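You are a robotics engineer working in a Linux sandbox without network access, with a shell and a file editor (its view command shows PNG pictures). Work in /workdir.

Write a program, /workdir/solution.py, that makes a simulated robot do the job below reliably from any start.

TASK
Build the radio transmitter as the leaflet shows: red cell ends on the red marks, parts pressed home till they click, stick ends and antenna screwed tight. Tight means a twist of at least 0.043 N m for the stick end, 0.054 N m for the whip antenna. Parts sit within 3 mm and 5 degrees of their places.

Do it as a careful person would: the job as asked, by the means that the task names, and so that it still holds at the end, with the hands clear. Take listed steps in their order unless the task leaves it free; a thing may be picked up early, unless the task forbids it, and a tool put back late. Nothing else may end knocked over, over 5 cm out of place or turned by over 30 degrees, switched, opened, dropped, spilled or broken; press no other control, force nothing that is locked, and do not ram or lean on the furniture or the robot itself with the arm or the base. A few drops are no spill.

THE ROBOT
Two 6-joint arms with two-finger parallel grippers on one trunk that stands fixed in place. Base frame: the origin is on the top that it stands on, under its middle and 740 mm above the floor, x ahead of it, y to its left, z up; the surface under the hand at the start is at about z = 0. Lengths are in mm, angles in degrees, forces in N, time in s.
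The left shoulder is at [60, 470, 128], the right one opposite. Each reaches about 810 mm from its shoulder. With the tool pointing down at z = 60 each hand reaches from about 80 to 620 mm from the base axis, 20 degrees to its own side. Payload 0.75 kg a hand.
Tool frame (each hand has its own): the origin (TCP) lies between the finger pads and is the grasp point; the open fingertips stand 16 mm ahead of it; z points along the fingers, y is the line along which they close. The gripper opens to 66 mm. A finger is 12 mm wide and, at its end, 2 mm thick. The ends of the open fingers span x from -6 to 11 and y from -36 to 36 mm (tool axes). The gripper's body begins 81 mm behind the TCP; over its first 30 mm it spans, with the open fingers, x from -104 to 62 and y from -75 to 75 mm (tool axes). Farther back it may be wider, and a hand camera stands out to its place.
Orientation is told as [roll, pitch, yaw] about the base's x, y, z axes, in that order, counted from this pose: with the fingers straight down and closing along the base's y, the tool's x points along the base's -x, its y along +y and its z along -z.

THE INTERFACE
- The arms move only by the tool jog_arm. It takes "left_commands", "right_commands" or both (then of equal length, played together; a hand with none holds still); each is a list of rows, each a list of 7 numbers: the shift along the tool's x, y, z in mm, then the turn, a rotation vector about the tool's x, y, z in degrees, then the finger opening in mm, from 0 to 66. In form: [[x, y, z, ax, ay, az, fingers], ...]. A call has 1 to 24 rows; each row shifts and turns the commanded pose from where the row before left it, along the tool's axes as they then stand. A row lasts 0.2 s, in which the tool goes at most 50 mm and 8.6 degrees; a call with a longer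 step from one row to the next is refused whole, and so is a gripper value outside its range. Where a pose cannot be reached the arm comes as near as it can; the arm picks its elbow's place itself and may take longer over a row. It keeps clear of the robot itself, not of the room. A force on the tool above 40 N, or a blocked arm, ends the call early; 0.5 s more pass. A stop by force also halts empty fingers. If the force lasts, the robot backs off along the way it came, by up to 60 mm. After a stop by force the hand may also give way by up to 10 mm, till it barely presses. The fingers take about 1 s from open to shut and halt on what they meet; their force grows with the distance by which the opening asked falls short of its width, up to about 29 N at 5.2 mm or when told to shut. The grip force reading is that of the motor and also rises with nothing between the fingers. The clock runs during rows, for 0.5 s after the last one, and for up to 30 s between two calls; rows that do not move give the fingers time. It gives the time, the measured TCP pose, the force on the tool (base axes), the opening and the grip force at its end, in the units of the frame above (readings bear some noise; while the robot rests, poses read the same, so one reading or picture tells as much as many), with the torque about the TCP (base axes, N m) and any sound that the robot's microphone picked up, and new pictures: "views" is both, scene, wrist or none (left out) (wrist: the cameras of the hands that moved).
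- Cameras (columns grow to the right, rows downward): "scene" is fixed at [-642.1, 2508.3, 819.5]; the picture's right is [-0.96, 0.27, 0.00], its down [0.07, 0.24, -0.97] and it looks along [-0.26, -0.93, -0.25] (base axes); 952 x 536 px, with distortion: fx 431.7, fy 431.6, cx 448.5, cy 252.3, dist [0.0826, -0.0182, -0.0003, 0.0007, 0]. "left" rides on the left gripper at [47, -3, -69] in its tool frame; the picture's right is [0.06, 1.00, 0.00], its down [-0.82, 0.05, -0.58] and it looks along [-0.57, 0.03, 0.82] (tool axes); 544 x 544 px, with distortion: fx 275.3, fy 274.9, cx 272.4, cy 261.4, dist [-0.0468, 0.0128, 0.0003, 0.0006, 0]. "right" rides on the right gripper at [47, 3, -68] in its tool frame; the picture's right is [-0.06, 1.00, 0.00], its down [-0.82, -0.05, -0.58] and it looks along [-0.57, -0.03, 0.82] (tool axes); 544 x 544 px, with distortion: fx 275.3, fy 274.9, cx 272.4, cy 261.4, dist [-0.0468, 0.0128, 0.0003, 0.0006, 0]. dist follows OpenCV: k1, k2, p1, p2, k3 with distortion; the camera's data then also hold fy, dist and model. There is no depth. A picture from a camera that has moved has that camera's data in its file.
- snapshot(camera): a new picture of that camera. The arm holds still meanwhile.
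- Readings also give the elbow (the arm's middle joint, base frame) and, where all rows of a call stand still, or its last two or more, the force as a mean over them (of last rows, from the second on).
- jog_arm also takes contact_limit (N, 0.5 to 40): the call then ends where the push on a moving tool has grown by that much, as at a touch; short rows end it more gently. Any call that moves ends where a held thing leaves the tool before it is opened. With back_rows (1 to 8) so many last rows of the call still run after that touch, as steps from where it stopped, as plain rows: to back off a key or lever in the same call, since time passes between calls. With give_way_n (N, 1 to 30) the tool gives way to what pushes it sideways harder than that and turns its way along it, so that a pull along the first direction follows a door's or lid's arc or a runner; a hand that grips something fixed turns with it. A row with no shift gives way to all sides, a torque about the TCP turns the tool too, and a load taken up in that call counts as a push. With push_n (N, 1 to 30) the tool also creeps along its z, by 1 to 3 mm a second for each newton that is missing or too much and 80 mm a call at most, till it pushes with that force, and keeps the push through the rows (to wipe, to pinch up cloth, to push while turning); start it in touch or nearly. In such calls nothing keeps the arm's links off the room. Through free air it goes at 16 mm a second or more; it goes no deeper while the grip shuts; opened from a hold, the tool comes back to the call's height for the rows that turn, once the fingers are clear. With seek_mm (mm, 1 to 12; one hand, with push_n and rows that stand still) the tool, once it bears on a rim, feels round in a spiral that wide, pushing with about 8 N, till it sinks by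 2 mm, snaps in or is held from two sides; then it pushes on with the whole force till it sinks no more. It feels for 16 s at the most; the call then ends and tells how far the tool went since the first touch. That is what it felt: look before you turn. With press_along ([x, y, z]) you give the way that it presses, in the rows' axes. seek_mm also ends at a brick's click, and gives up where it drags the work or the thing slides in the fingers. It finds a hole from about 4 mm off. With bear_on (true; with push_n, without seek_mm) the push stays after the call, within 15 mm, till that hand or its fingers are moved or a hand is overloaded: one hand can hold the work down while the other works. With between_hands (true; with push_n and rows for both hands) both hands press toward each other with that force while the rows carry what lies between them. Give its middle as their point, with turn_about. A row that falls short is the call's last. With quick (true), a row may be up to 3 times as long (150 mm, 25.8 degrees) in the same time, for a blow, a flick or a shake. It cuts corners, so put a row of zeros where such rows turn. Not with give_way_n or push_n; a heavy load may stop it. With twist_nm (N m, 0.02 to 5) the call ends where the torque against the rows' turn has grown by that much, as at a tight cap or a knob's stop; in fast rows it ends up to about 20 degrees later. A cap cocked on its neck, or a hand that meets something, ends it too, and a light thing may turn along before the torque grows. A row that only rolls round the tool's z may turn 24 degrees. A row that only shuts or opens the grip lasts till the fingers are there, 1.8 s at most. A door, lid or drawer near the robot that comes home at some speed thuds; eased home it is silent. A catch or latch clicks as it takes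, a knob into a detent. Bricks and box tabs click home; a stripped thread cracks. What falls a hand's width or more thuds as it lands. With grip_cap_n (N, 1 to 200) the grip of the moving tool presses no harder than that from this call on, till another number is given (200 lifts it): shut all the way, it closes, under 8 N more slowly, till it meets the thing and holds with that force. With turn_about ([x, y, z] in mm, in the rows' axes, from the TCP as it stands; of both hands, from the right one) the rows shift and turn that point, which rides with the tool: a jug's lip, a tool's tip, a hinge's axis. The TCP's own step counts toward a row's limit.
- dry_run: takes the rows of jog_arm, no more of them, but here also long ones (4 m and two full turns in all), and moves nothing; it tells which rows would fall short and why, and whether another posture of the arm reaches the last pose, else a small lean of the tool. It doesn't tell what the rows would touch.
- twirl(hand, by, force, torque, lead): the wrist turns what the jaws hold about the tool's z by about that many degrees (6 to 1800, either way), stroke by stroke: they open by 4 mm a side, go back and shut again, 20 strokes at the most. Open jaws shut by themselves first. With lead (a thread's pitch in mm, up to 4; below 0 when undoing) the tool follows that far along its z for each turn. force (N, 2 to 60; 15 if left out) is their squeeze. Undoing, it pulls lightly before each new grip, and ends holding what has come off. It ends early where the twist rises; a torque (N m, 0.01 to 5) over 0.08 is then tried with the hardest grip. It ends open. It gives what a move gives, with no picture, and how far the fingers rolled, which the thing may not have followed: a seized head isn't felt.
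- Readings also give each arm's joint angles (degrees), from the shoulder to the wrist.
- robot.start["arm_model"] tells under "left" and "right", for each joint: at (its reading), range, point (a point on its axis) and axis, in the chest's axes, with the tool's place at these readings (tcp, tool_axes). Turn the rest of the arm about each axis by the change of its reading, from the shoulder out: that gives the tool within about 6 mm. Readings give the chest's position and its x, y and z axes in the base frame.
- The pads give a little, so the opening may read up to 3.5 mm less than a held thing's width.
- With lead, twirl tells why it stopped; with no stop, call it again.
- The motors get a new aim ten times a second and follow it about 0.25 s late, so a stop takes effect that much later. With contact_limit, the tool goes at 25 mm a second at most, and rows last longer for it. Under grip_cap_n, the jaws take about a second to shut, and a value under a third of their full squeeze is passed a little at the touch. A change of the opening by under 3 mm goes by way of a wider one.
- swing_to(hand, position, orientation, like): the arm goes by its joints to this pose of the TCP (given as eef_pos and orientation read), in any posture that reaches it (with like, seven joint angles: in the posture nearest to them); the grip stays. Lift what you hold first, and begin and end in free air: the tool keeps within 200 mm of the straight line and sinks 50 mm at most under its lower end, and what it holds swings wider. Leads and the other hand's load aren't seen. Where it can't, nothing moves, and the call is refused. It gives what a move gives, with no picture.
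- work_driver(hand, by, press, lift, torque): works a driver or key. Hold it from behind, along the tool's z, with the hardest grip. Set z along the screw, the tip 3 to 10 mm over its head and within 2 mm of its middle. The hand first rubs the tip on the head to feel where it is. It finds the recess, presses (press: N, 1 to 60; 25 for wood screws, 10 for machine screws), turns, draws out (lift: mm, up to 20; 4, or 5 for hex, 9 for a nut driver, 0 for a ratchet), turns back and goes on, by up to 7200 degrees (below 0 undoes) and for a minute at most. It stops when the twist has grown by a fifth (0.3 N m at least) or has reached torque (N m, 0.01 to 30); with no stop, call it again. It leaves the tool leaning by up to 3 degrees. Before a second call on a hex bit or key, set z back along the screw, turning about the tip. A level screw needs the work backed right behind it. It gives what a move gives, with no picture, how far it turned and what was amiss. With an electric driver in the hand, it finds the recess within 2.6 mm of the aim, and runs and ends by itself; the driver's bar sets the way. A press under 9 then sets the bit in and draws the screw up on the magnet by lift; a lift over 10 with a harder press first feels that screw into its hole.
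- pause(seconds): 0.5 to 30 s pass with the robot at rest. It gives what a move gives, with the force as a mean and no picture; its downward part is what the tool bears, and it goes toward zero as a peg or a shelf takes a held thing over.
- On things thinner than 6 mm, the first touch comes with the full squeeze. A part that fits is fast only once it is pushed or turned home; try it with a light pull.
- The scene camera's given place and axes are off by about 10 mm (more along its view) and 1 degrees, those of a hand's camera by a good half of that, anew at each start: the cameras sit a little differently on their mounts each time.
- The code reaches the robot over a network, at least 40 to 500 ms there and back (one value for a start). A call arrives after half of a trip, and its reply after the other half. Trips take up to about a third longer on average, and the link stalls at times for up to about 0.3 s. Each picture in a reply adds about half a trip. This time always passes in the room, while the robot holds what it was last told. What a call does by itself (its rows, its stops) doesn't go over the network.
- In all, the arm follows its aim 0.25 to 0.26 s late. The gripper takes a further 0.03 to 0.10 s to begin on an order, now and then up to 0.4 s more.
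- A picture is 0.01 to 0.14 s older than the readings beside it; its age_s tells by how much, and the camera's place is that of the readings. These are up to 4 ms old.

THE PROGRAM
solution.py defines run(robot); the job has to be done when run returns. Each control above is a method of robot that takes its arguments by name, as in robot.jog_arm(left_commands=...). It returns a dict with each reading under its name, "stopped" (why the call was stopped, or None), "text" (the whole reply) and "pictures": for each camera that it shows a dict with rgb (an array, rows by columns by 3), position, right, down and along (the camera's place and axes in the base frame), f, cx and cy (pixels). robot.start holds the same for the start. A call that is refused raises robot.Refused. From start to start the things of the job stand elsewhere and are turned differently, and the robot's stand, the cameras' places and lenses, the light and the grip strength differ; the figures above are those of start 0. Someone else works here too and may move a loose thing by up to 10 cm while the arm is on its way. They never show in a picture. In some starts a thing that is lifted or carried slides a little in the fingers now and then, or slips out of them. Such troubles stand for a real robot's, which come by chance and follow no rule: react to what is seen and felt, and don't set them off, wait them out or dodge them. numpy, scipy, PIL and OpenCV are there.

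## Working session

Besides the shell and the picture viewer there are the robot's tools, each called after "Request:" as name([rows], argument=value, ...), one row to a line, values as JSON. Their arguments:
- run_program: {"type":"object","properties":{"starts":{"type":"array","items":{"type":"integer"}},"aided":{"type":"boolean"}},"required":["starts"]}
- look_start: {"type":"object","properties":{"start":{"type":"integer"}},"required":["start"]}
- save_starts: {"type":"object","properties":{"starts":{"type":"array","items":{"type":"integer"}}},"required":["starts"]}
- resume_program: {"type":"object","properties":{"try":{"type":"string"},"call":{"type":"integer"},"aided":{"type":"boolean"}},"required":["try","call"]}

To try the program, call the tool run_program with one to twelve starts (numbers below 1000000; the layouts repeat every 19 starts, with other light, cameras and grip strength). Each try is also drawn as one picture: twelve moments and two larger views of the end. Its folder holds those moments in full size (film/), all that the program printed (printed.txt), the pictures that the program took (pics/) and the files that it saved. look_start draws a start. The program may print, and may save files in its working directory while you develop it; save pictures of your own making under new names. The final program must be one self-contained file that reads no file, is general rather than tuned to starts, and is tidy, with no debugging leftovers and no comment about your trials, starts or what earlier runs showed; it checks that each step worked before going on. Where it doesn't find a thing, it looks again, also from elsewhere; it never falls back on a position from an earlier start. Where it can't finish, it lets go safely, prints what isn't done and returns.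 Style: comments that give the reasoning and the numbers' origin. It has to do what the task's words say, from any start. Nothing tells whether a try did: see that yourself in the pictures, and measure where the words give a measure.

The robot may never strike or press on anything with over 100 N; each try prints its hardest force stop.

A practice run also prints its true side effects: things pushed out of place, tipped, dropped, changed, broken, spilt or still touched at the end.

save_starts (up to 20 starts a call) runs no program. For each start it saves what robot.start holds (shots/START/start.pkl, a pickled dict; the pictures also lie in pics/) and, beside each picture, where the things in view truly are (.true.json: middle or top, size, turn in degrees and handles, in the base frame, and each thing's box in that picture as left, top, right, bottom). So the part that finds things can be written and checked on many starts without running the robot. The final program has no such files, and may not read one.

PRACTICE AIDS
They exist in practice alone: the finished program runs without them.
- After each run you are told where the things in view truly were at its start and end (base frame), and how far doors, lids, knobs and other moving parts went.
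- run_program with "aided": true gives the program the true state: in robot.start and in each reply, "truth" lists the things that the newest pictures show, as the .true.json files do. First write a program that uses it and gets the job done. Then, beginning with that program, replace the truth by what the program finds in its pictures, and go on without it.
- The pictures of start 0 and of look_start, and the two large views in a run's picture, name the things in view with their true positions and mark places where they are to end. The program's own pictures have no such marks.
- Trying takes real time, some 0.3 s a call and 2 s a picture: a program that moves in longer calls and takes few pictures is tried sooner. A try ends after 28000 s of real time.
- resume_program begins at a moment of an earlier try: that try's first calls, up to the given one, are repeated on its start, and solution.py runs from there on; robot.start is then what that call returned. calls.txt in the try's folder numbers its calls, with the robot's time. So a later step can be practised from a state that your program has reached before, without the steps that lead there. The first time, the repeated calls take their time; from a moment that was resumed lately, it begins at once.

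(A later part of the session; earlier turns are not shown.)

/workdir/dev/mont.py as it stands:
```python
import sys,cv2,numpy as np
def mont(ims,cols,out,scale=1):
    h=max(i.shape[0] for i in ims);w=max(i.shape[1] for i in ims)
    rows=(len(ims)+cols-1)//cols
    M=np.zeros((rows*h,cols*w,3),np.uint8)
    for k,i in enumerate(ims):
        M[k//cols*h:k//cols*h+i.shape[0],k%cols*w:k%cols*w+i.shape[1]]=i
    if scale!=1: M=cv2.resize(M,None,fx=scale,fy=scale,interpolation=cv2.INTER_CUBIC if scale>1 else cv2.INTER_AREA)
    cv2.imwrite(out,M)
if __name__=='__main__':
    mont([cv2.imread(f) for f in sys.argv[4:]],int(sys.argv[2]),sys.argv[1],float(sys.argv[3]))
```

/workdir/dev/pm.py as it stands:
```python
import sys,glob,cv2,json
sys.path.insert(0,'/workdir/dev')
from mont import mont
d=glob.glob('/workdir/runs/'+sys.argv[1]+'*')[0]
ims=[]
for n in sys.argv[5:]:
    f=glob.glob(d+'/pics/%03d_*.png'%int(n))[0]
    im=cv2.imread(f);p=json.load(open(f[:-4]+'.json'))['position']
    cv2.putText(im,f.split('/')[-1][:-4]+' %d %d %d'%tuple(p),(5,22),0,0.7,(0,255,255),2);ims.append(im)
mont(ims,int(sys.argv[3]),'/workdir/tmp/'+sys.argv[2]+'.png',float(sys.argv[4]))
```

View /workdir/runs/047_start418/film.png

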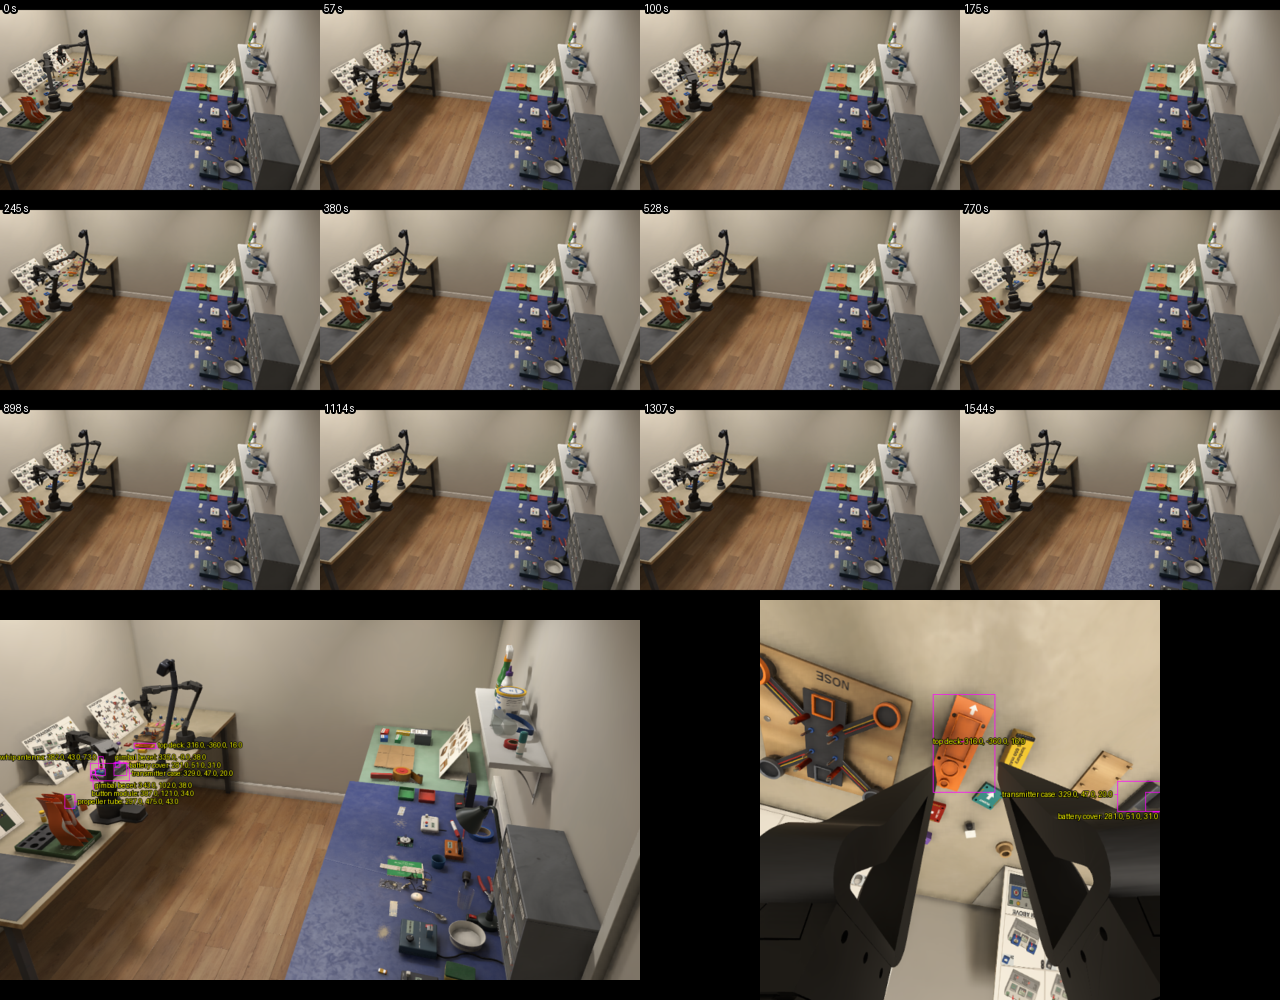

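View /workdir/runs/047_start423/film.png

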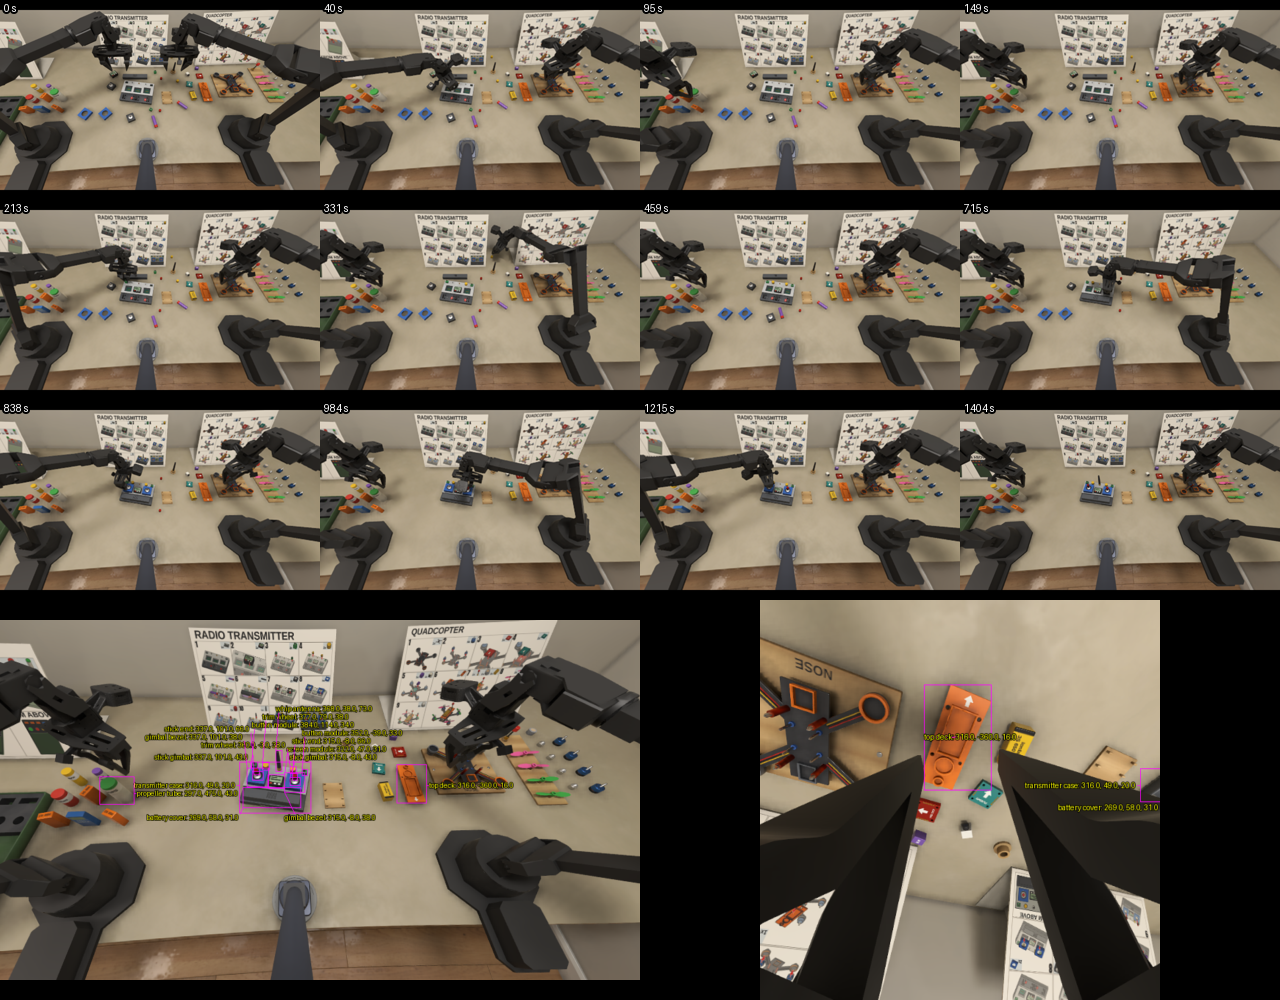

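```bash
cd /workdir; python dev/pm.py 047_start417 a417 4 0.6 181 215 222 227 234 236 241 245; for s in 418 423 413; do echo == $s; ls runs/047_start$s/pics/*.png | sed 's/.*\///; s/.png//; s/_left/L/; s/_right/R/' | sort -n | tr '\n' ' '; echo; done; tail -12 runs/047_start418/calls.txt; grep -n "does not get to the case" -B25 -A6 solution.py | sed -n 1,80p
```

```text
== 418
000L 000R 000_scene 002R 005R 007R 009L 012L 014L 016L 017L 019L 022L 023L 027L 030R 031R 035R 036R 040R 044L 045L 047L 048L 050L 051L 053L 055R 057R 058R 059R 061R 062R 063R 067L 074L 075L 077L 078L 081L 084L 085L 086L 090L 092L 093L 094L 098L 106R 112R 113R 114R 115R 120R 128R 134R 135R 142R 144L 150L 151L 152L 154L 158L 166R 171R 172R 174R 178R 184R 186R 194R 195R 197R 201R 207L 214L 215L 216L 217L 222L 229L 236L 237L 238L 242L 250R 258R 259R 261R 266R 271L 279L 280L 281L 282L 287L 292L 294L 299L 300L 301L 302L 308L 312L 314L 320L 321L 323L 327L 332R 337R 338R 340R 341R 344R 350L 355L 356L 358L 359L 362L 367L 369L 373L 378L 382L 388L 392L 397L 411L 420R 425R 426R 427R 428R 430R 435R 437R 442R 446R 450R 454R 459R 464R 478R 489R 499R 501R 502R 510R 512L 513L 514L 515L 516L 517L 518L 519L 521R 522R 524R 525R 526R 527R 528R 529R 534R 535R 536R 544R 546L 547L 549L 550L 551L 552L 553L 554L 556R 557R 558R 559R 560R 561R 562R 563R 569R 570R 571R 572R 574R 579R 585L 589L 594L 599L 604L 608L 620L 634L 647L 
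== 423
000L 000R 000_scene 002R 004R 007R 009L 012L 014L 015L 017L 018L 022L 023L 027L 030R 031R 035R 036R 040R 044L 045L 047L 048L 050L 051L 053L 055R 057R 058R 059R 061R 062R 063R 067L 074L 075L 077L 080L 088L 098L 099L 100L 101L 106L 114R 122R 123R 124R 128R 130R 131R 132R 137R 143R 149R 150R 151R 155R 159R 160R 161R 163R 164R 165R 166R 167R 168R 170R 171R 172R 174L 175L 177L 178L 179L 180L 181L 182L 185R 186R 187R 188R 189R 190R 191R 193R 194R 195R 204R 205R 206R 207R 208R 214R 219R 220R 223L 224L 225L 226L 227L 228L 229L 230L 233R 234R 235R 236R 237R 238R 239R 240R 246R 247R 248R 249R 250R 254R 256R 258R 259R 262R 264R 268R 274R 280R 281R 287R 289L 295L 296L 297L 303L 307L 316L 317L 318L 323L 329R 336R 337R 338R 339R 342R 344R 345R 346R 351R 355R 358L 363L 364L 365L 369L 373L 375L 382L 383L 384L 388L 394L 401L 402L 403L 404L 408L 415R 422R 423R 424R 427R 429R 430R 433R 439R 441R 445R 449R 453R 458R 462R 467R 481R 490R 496R 497R 498R 499R 502R 504R 508R 514L 517L 521L 527L 534L 538L 542L 547L 551L 564L 574R 579R 580R 581R 582R 586R 592L 596L 603L 608L 612L 617L 631L 
== 413
000L 000R 000_scene 002R 005R 007R 010L 012L 015L 016L 018L 019L 023L 024L 028L 031R 032R 036R 037R 041R 045L 046L 048L 049L 051L 052L 054L 056R 058R 059R 060R 062R 063R 064R 068L 074L 077L 078L 079L 080L 084L 093R 095R 101R 103R 104R 105R 110R 117L 123L 124L 125L 126L 130L 132L 133L 137L 144L 150L 151L 152L 153L 159L 165R 172R 173R 174R 178R 185R 193R 195R 197R 198R 199R 202R 204R 207R 210R 213R 215R 216R 221R 228L 237L 239L 240L 241L 246L 255L 260L 261L 263L 269L 273L 279L 280L 281L 285L 289L 291L 297L 298L 299L 303L 307L 309L 315L 316L 317L 321L 325L 334L 335L 336L 340L 344L 350L 351L 352L 353L 354L 357L 359L 361L 367L 369L 373L 377L 383L 387L 391L 396L 413L 424R 425R 426R 427R 428R 430R 436R 437R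 438R 439R 440R 443R 445R 446R 447R 450R 452R 453R 455R 458R 460R 461R 462R 465R 467R 468R 469R 472R 474R 475R 478R 480R 481R 482R 486R 492L 494L 498L 502L 508L 512L 516L 520L 534L 544R 552R 553R 560R 562L 570L 571L 573L 574L 577L 582L 584L 588L 592L 597L 602L 613L 
584 1521.4 s jog_arm
585 1522.4 s swing_to
586 1526.0 s jog_arm
587 1527.5 s jog_arm
588 1528.8 s jog_arm
589 1530.4 s jog_arm
590 1531.4 s swing_to
591 1532.6 s jog_arm
592 1535.8 s jog_arm
593 1537.0 s jog_arm
594 1542.4 s jog_arm
595 1543.6 s jog_arm
2144-        self.see_part(picture, load.part)
2145-
2146-    def fetch(self, kind):
2147-        """Bring a part of this kind into a hand that can set it in its place; return its pose there."""
2148-        table = self.table
2149-        for _ in range(2 * TRIES):  # a part on its head takes two turns first, and a second look for each
2150-            plan, part = min(((Planner(table, self.arms, part, site).best(), part) for part in table.loose
2151-                              if part.kind is kind for site in table.free_sites(kind)),
2152-                             key=lambda entry: entry[0].cost, default=(None, None))
2153-            if part is None or plan.grasp is None:
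2154-                raise Trouble(f"no {kind.name} is within reach")
2155-            try:
2156-                if not self.approach(part, plan.grasp):
2157-                    continue
2158-                if isinstance(plan.grasp, Straddle):
2159-                    self.see_part(drag(part, plan.grasp, plan.goal), part)
2160-                    continue
2161-                self.load = load = pick(part, plan.grasp)
2162-            except Trouble:
2163-                table.mishaps.append(part.pose @ plan.grasp.tool)
2164-                raise
2165-            load.see(withdraw(load.arm, kind))
2166-            if not plan.relay:
2167-                return plan.goal
2168-            self.put_down(plan.goal)
2169:        raise Trouble(f"the {kind.name} does not get to the case")
2170-
2171-    def place(self, kind):
2172-        """Fetch a part and leave it in its place."""
2173-        goal = self.fetch(kind)
2174-        fitting = Fitting(self.table, self.load.grasp, goal)
2175-        try:
```

View /workdir/tmp/a417.png

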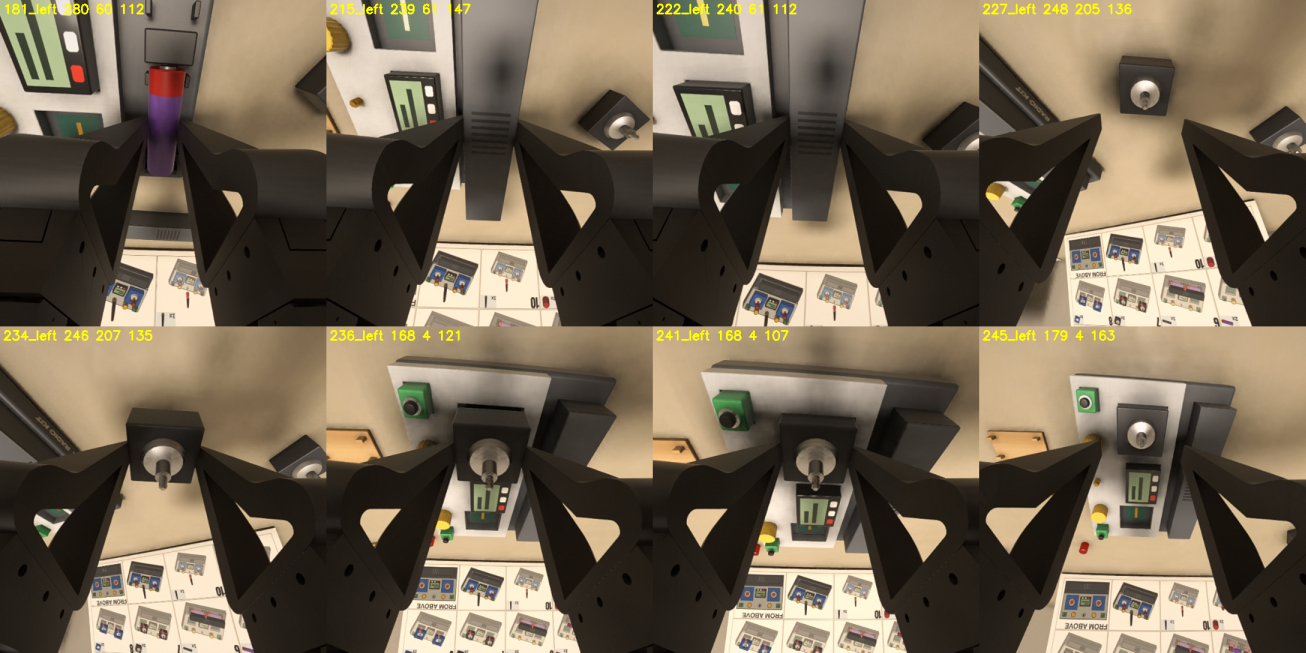

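```bash
cd /workdir; python dev/pm.py 047_start417 a417 4 0.6 195 196 200 208; python dev/pm.py 047_start423 a423 6 0.55 143 149 150 151 155 159 160 161 163 164 165 166 204 205 206 207 208 214 219 220 246 247 248 249 250 254 256 258 259 262; python dev/pm.py 047_start418 a418 6 0.55 489 499 501 502 510 529 534 535 536 544 563 569 570 571 572 574 579 585 589 599 604 608 620 634 647; python dev/pm.py 047_start413 a413 6 0.55 185 193 195 197 198 199 202 204 207 210 213 215 430 436 438 440 443 445 447 450 452 455 458 460 462 465 469 472 475 478
```

```text
(no output)
```

View /workdir/tmp/a417.png

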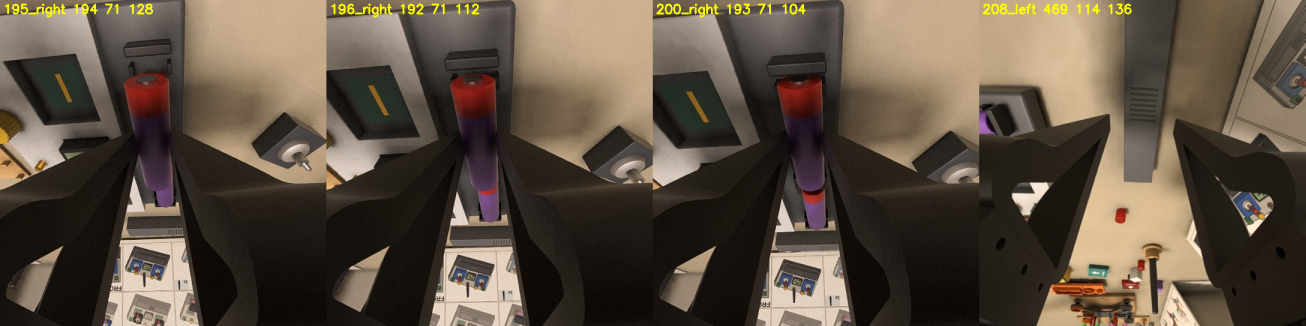

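View /workdir/tmp/a423.png

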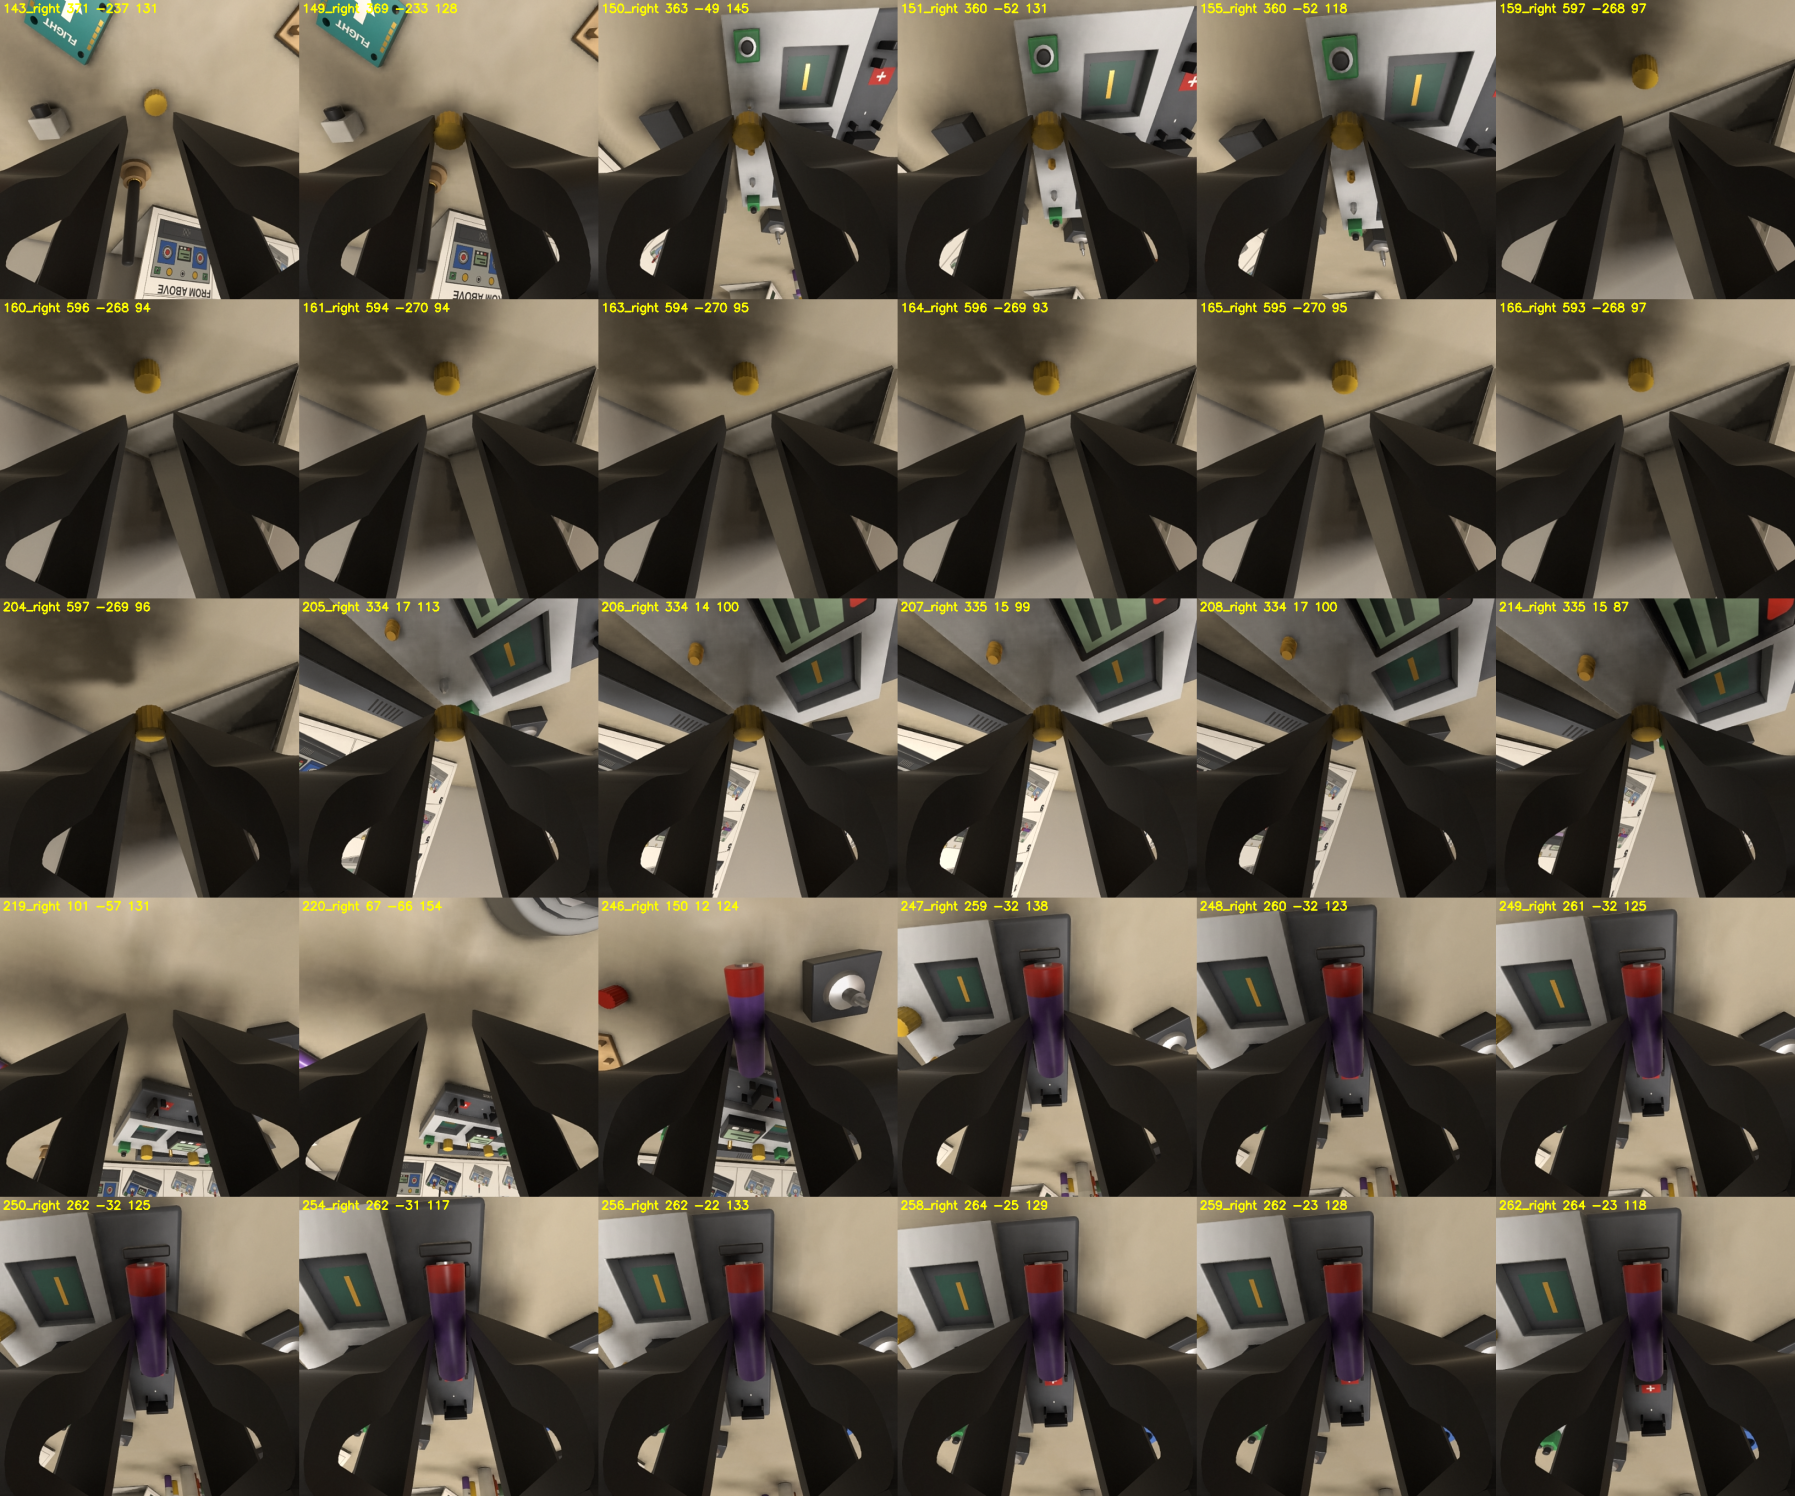

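View /workdir/tmp/a418.png

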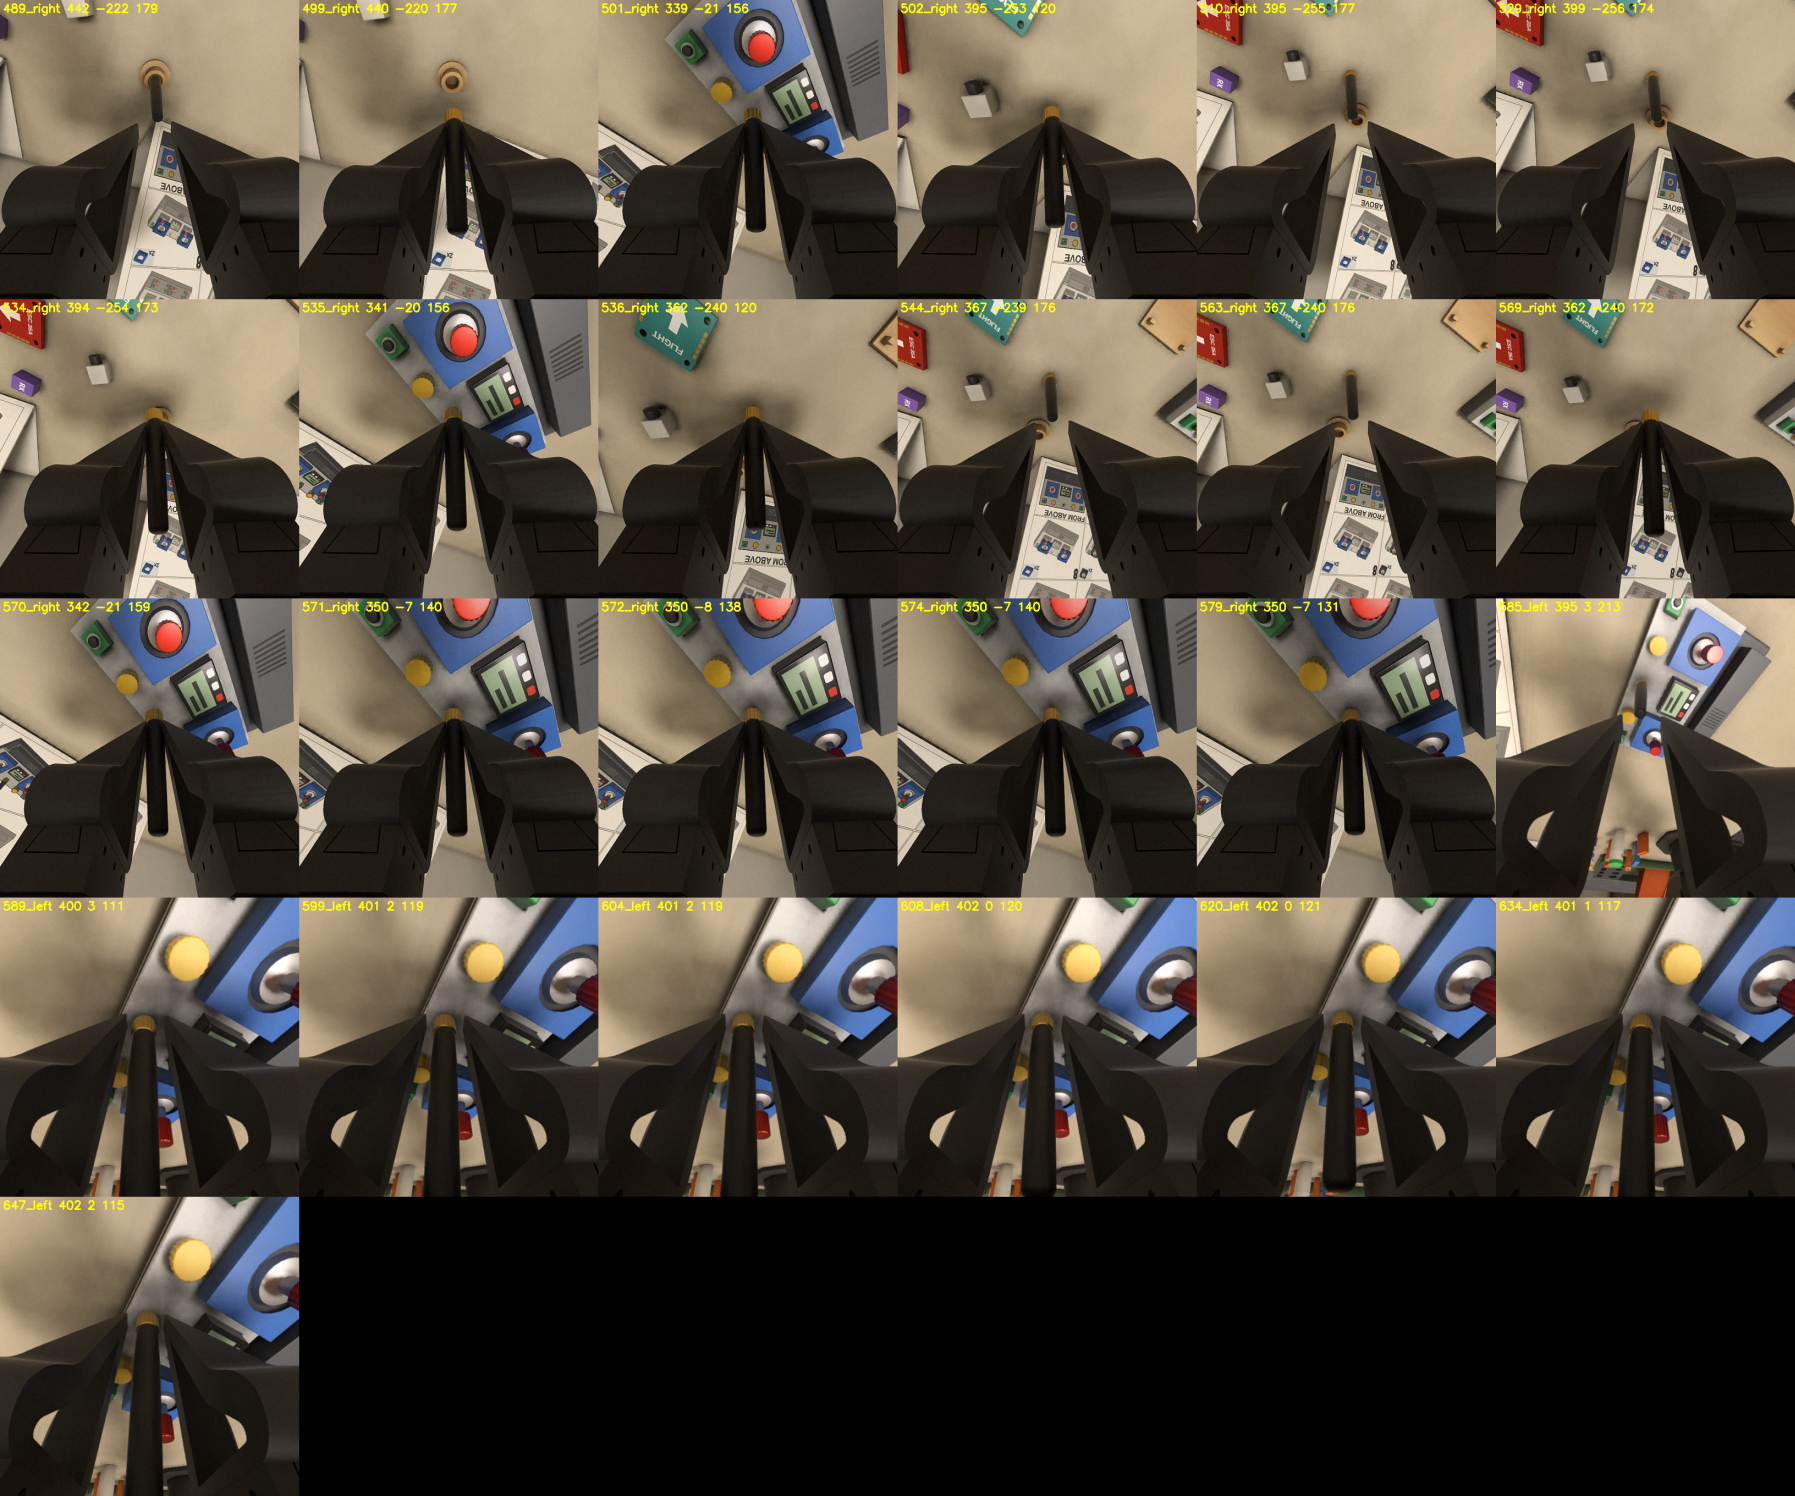

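View /workdir/tmp/a413.png

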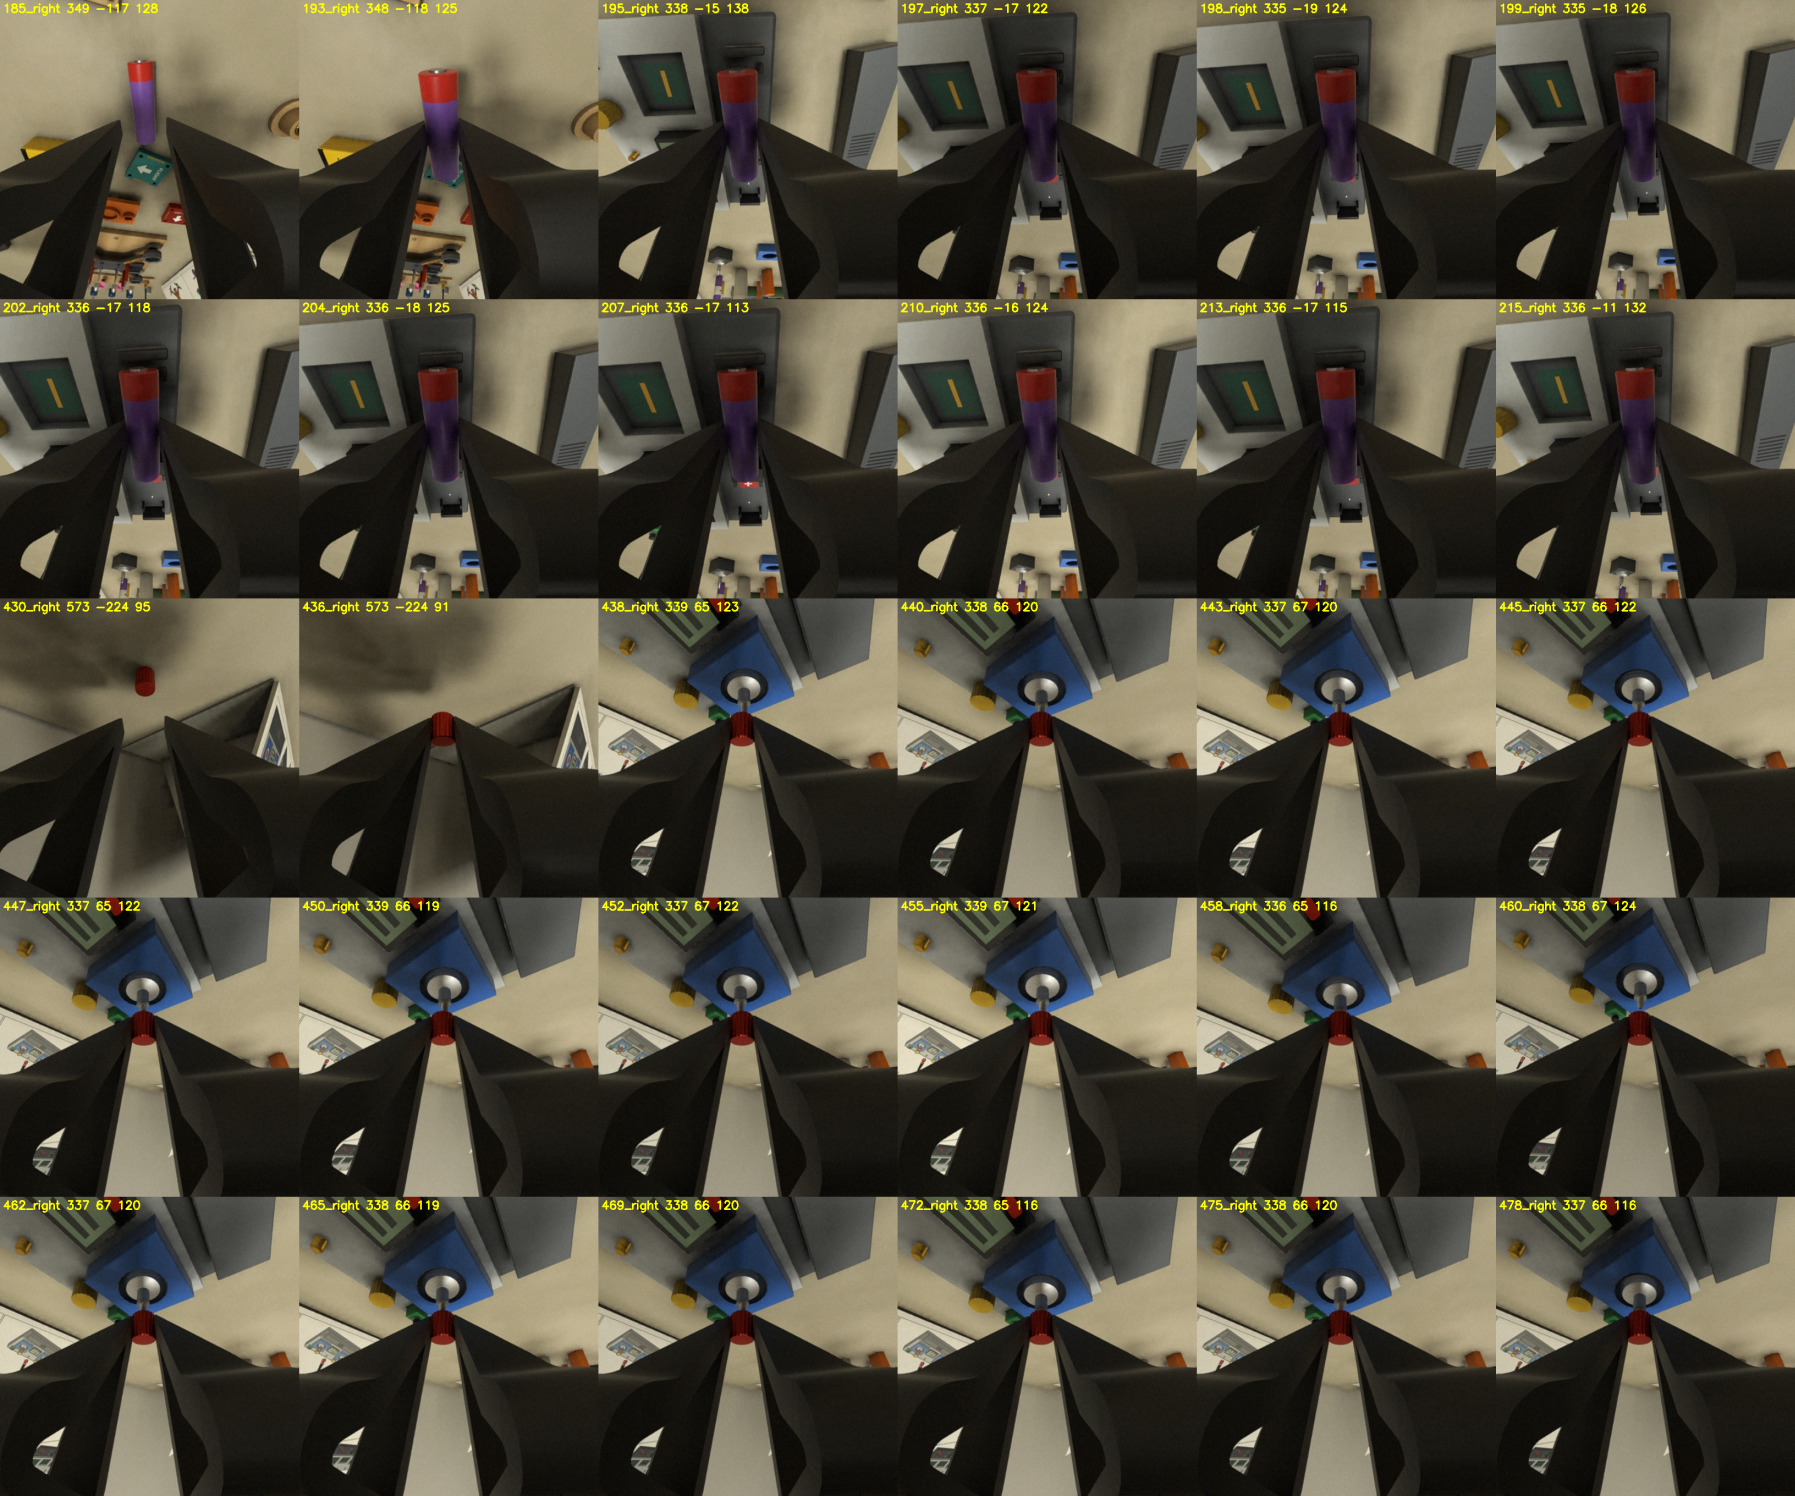

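```bash
cd /workdir; cat > dev/meas047.py <<'E'
import numpy as np
# true end poses as reported: case; then kind x y z turn
D={
412:"332 -3 -90|g 342 53 43 -180|s 338 -3 31 -90|z 342 53 38 90|b 385 75 33 -91|w 385 39 38 0|z 342 -59 38 0|e 342 53 66 0|c 284 -3 31 -90|a 385 -3 73 0",
413:"365 86 -84|g 381 31 43 6|g 369 142 43 -174|s 371 86 31 -84|z 369 143 38 -174|e 381 31 66 0|w 413 133 38 0|z 381 31 38 96|e 369 142 66 0|b 410 169 34 -86|w 422 50 38 0|c 317 81 31 -84|a 418 91 73 0",
414:"195 50 -160|g 251 60 43 -160|g 146 22 43 20|s 197 45 31 -160|z 251 60 38 -160|e 251 60 66 0|w 253 15 38 0|z 146 22 38 20|b 287 27 34 19|w 174 -14 38 0|c 179 95 31 -160|a 213 0 73 0",
415:"232 13 15|g 283 36 43 15|g 175 8 43 15|s 230 19 31 15|z 175 8 38 105|e 283 36 66 0|b 293 84 34 -165|w 259 75 38 0|z 283 37 38 105|b 143 44 34 14|w 177 53 38 0|c 244 -34 31 -165|a 218 64 73 0",
416:"338 -14 -98|g 356 41 43 82|g 341 -70 43 -7|s 344 -14 31 -97|z 341 -70 38 -8|e 356 41 66 0|b 381 -98 34 82|w 396 21 38 0|z 356 41 38 -97|e 341 -70 66 0|b 401 57 33 81|w 385 -62 38 0|c 291 -7 31 -97|a 391 -20 73 0",
417:"282 14 177|g 226 7 43 -94|g 337 1 43 -3|s 282 8 31 177|z 338 1 38 87|e 337 1 66 0|b 202 -35 33 176|w 237 -37 38 0|z 226 7 38 176|e 226 7 66 0|b 357 -44 33 178|w 321 -41 38 0|c 285 62 31 -3|a 279 -39 73 0",
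418:"329 47 -94|g 342 102 43 176|g 335 -9 43 -4|s 335 47 31 -94|z 343 102 38 86|e 342 102 66 0|b 387 121 34 -94|w 385 85 38 0|z 335 -9 38 -4|e 335 -9 66 0|b 376 -34 34 -94|w 379 1 38 0|c 281 51 31 -94|a 382 43 73 0",
419:"312 7 -96|g 316 -50 43 -5|g 327 62 43 175|s 318 6 31 -95|z 317 -50 38 85|b 372 79 33 -96|w 369 43 38 0|z 327 62 38 -5|e 327 62 66 0|c 264 11 31 84|a 365 2 73 0",
420:"327 43 -94|g 333 -13 43 86|g 340 98 43 -3|s 333 43 31 -93|z 340 98 38 86|e 340 98 66 0|b 384 118 33 -94|w 382 82 38 0|z 333 -14 38 86|e 333 -13 66 0|b 375 -38 34 -93|w 377 -2 38 0|c 279 46 31 -94|a 379 40 73 0",
421:"349 31 -89|g 359 -25 43 -180|g 358 87 43 91|s 355 31 31 -89|z 358 87 38 -90|e 359 -25 66 0|b 402 -47 33 91|w 402 -11 38 0|z 359 -25 38 -89|e 358 87 66 0|b 401 109 34 90|w 401 73 38 0|c 301 30 31 91|a 402 31 73 0",
422:"341 75 -89|g 352 19 43 90|g 349 131 43 90|s 347 75 31 -89|z 349 131 38 -88|e 349 131 66 0|b 392 154 33 91|w 393 118 38 0|z 352 19 38 -179|e 352 19 66 0|b 395 -2 34 91|w 394 34 38 0|c 293 74 31 91|a 394 76 73 0",
423:"316 49 -102|g 337 101 43 169|g 315 -8 43 -11|s 322 47 31 -101|z 315 -8 38 -102|e 315 -8 66 0|b 352 -39 33 80|w 360 -3 38 0|z 337 101 38 168|e 337 101 66 0|b 384 114 34 -102|w 377 79 38 0|c 269 58 31 -102|a 368 38 73 0"}
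N={'g':(56,10,43,90),'z':(56,10,38,90),'e':(56,10,66,0),'s':(0,6,31,360),'b':(78,53,33.5,90),'w':(42,53,38,0),'c':(0,-48,31,180),'a':(0,53,73,0)}
for s,t in D.items():
    h,*ps=t.split('|'); cx,cy,ct=map(float,h.split()); c,n=np.cos(np.radians(ct)),np.sin(np.radians(ct)); e=a=0
    for p in ps:
        k,*v=p.split(); x,y,z,tt=map(float,v); u=c*(x-cx)+n*(y-cy); w=-n*(x-cx)+c*(y-cy); m=N[k]
        e=max(e,np.linalg.norm([abs(u)-m[0],w-m[1],z-m[2]]))
        if m[3]: a=max(a,abs((tt-ct+m[3]/2)%m[3]-m[3]/2))
    print(s,len(ps),'parts listed; worst %.1f mm %.0f deg'%(e,a))
E
python dev/meas047.py; cmp solution.py runs/047_start423/solution.py && echo same; grep -n -E "open\(|pickle|\.true|imwrite|DEV" solution.py
```

```text
412 9 parts listed; worst 0.5 mm 1 deg
413 12 parts listed; worst 0.7 mm 2 deg
414 11 parts listed; worst 0.8 mm 1 deg
415 12 parts listed; worst 1.3 mm 1 deg
416 13 parts listed; worst 1.6 mm 1 deg
417 13 parts listed; worst 1.1 mm 1 deg
418 13 parts listed; worst 0.9 mm 0 deg
419 10 parts listed; worst 1.1 mm 1 deg
420 13 parts listed; worst 1.7 mm 1 deg
421 13 parts listed; worst 1.7 mm 1 deg
422 13 parts listed; worst 1.0 mm 1 deg
423 13 parts listed; worst 1.0 mm 2 deg
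same
834:                expected = inverse(chain.true(joints) @ chain.mount()) @ case
888:        self.pose = self.chain.true(self.joints)
921:        joints = self.chain.solve(pose, seed, self.chain.true)
973:            origin, swing = self.chain.true(start), end - start
974:            turning = np.linalg.norm(gap(origin, self.chain.true(start + swing / 10))[3:]) * 10
978:                between = frame(self.chain.true(start + share * swing)[:3, :3], origin[:3, 3] + share * run)
979:                joints = self.chain.solve(between, start + share * swing, self.chain.true)
```

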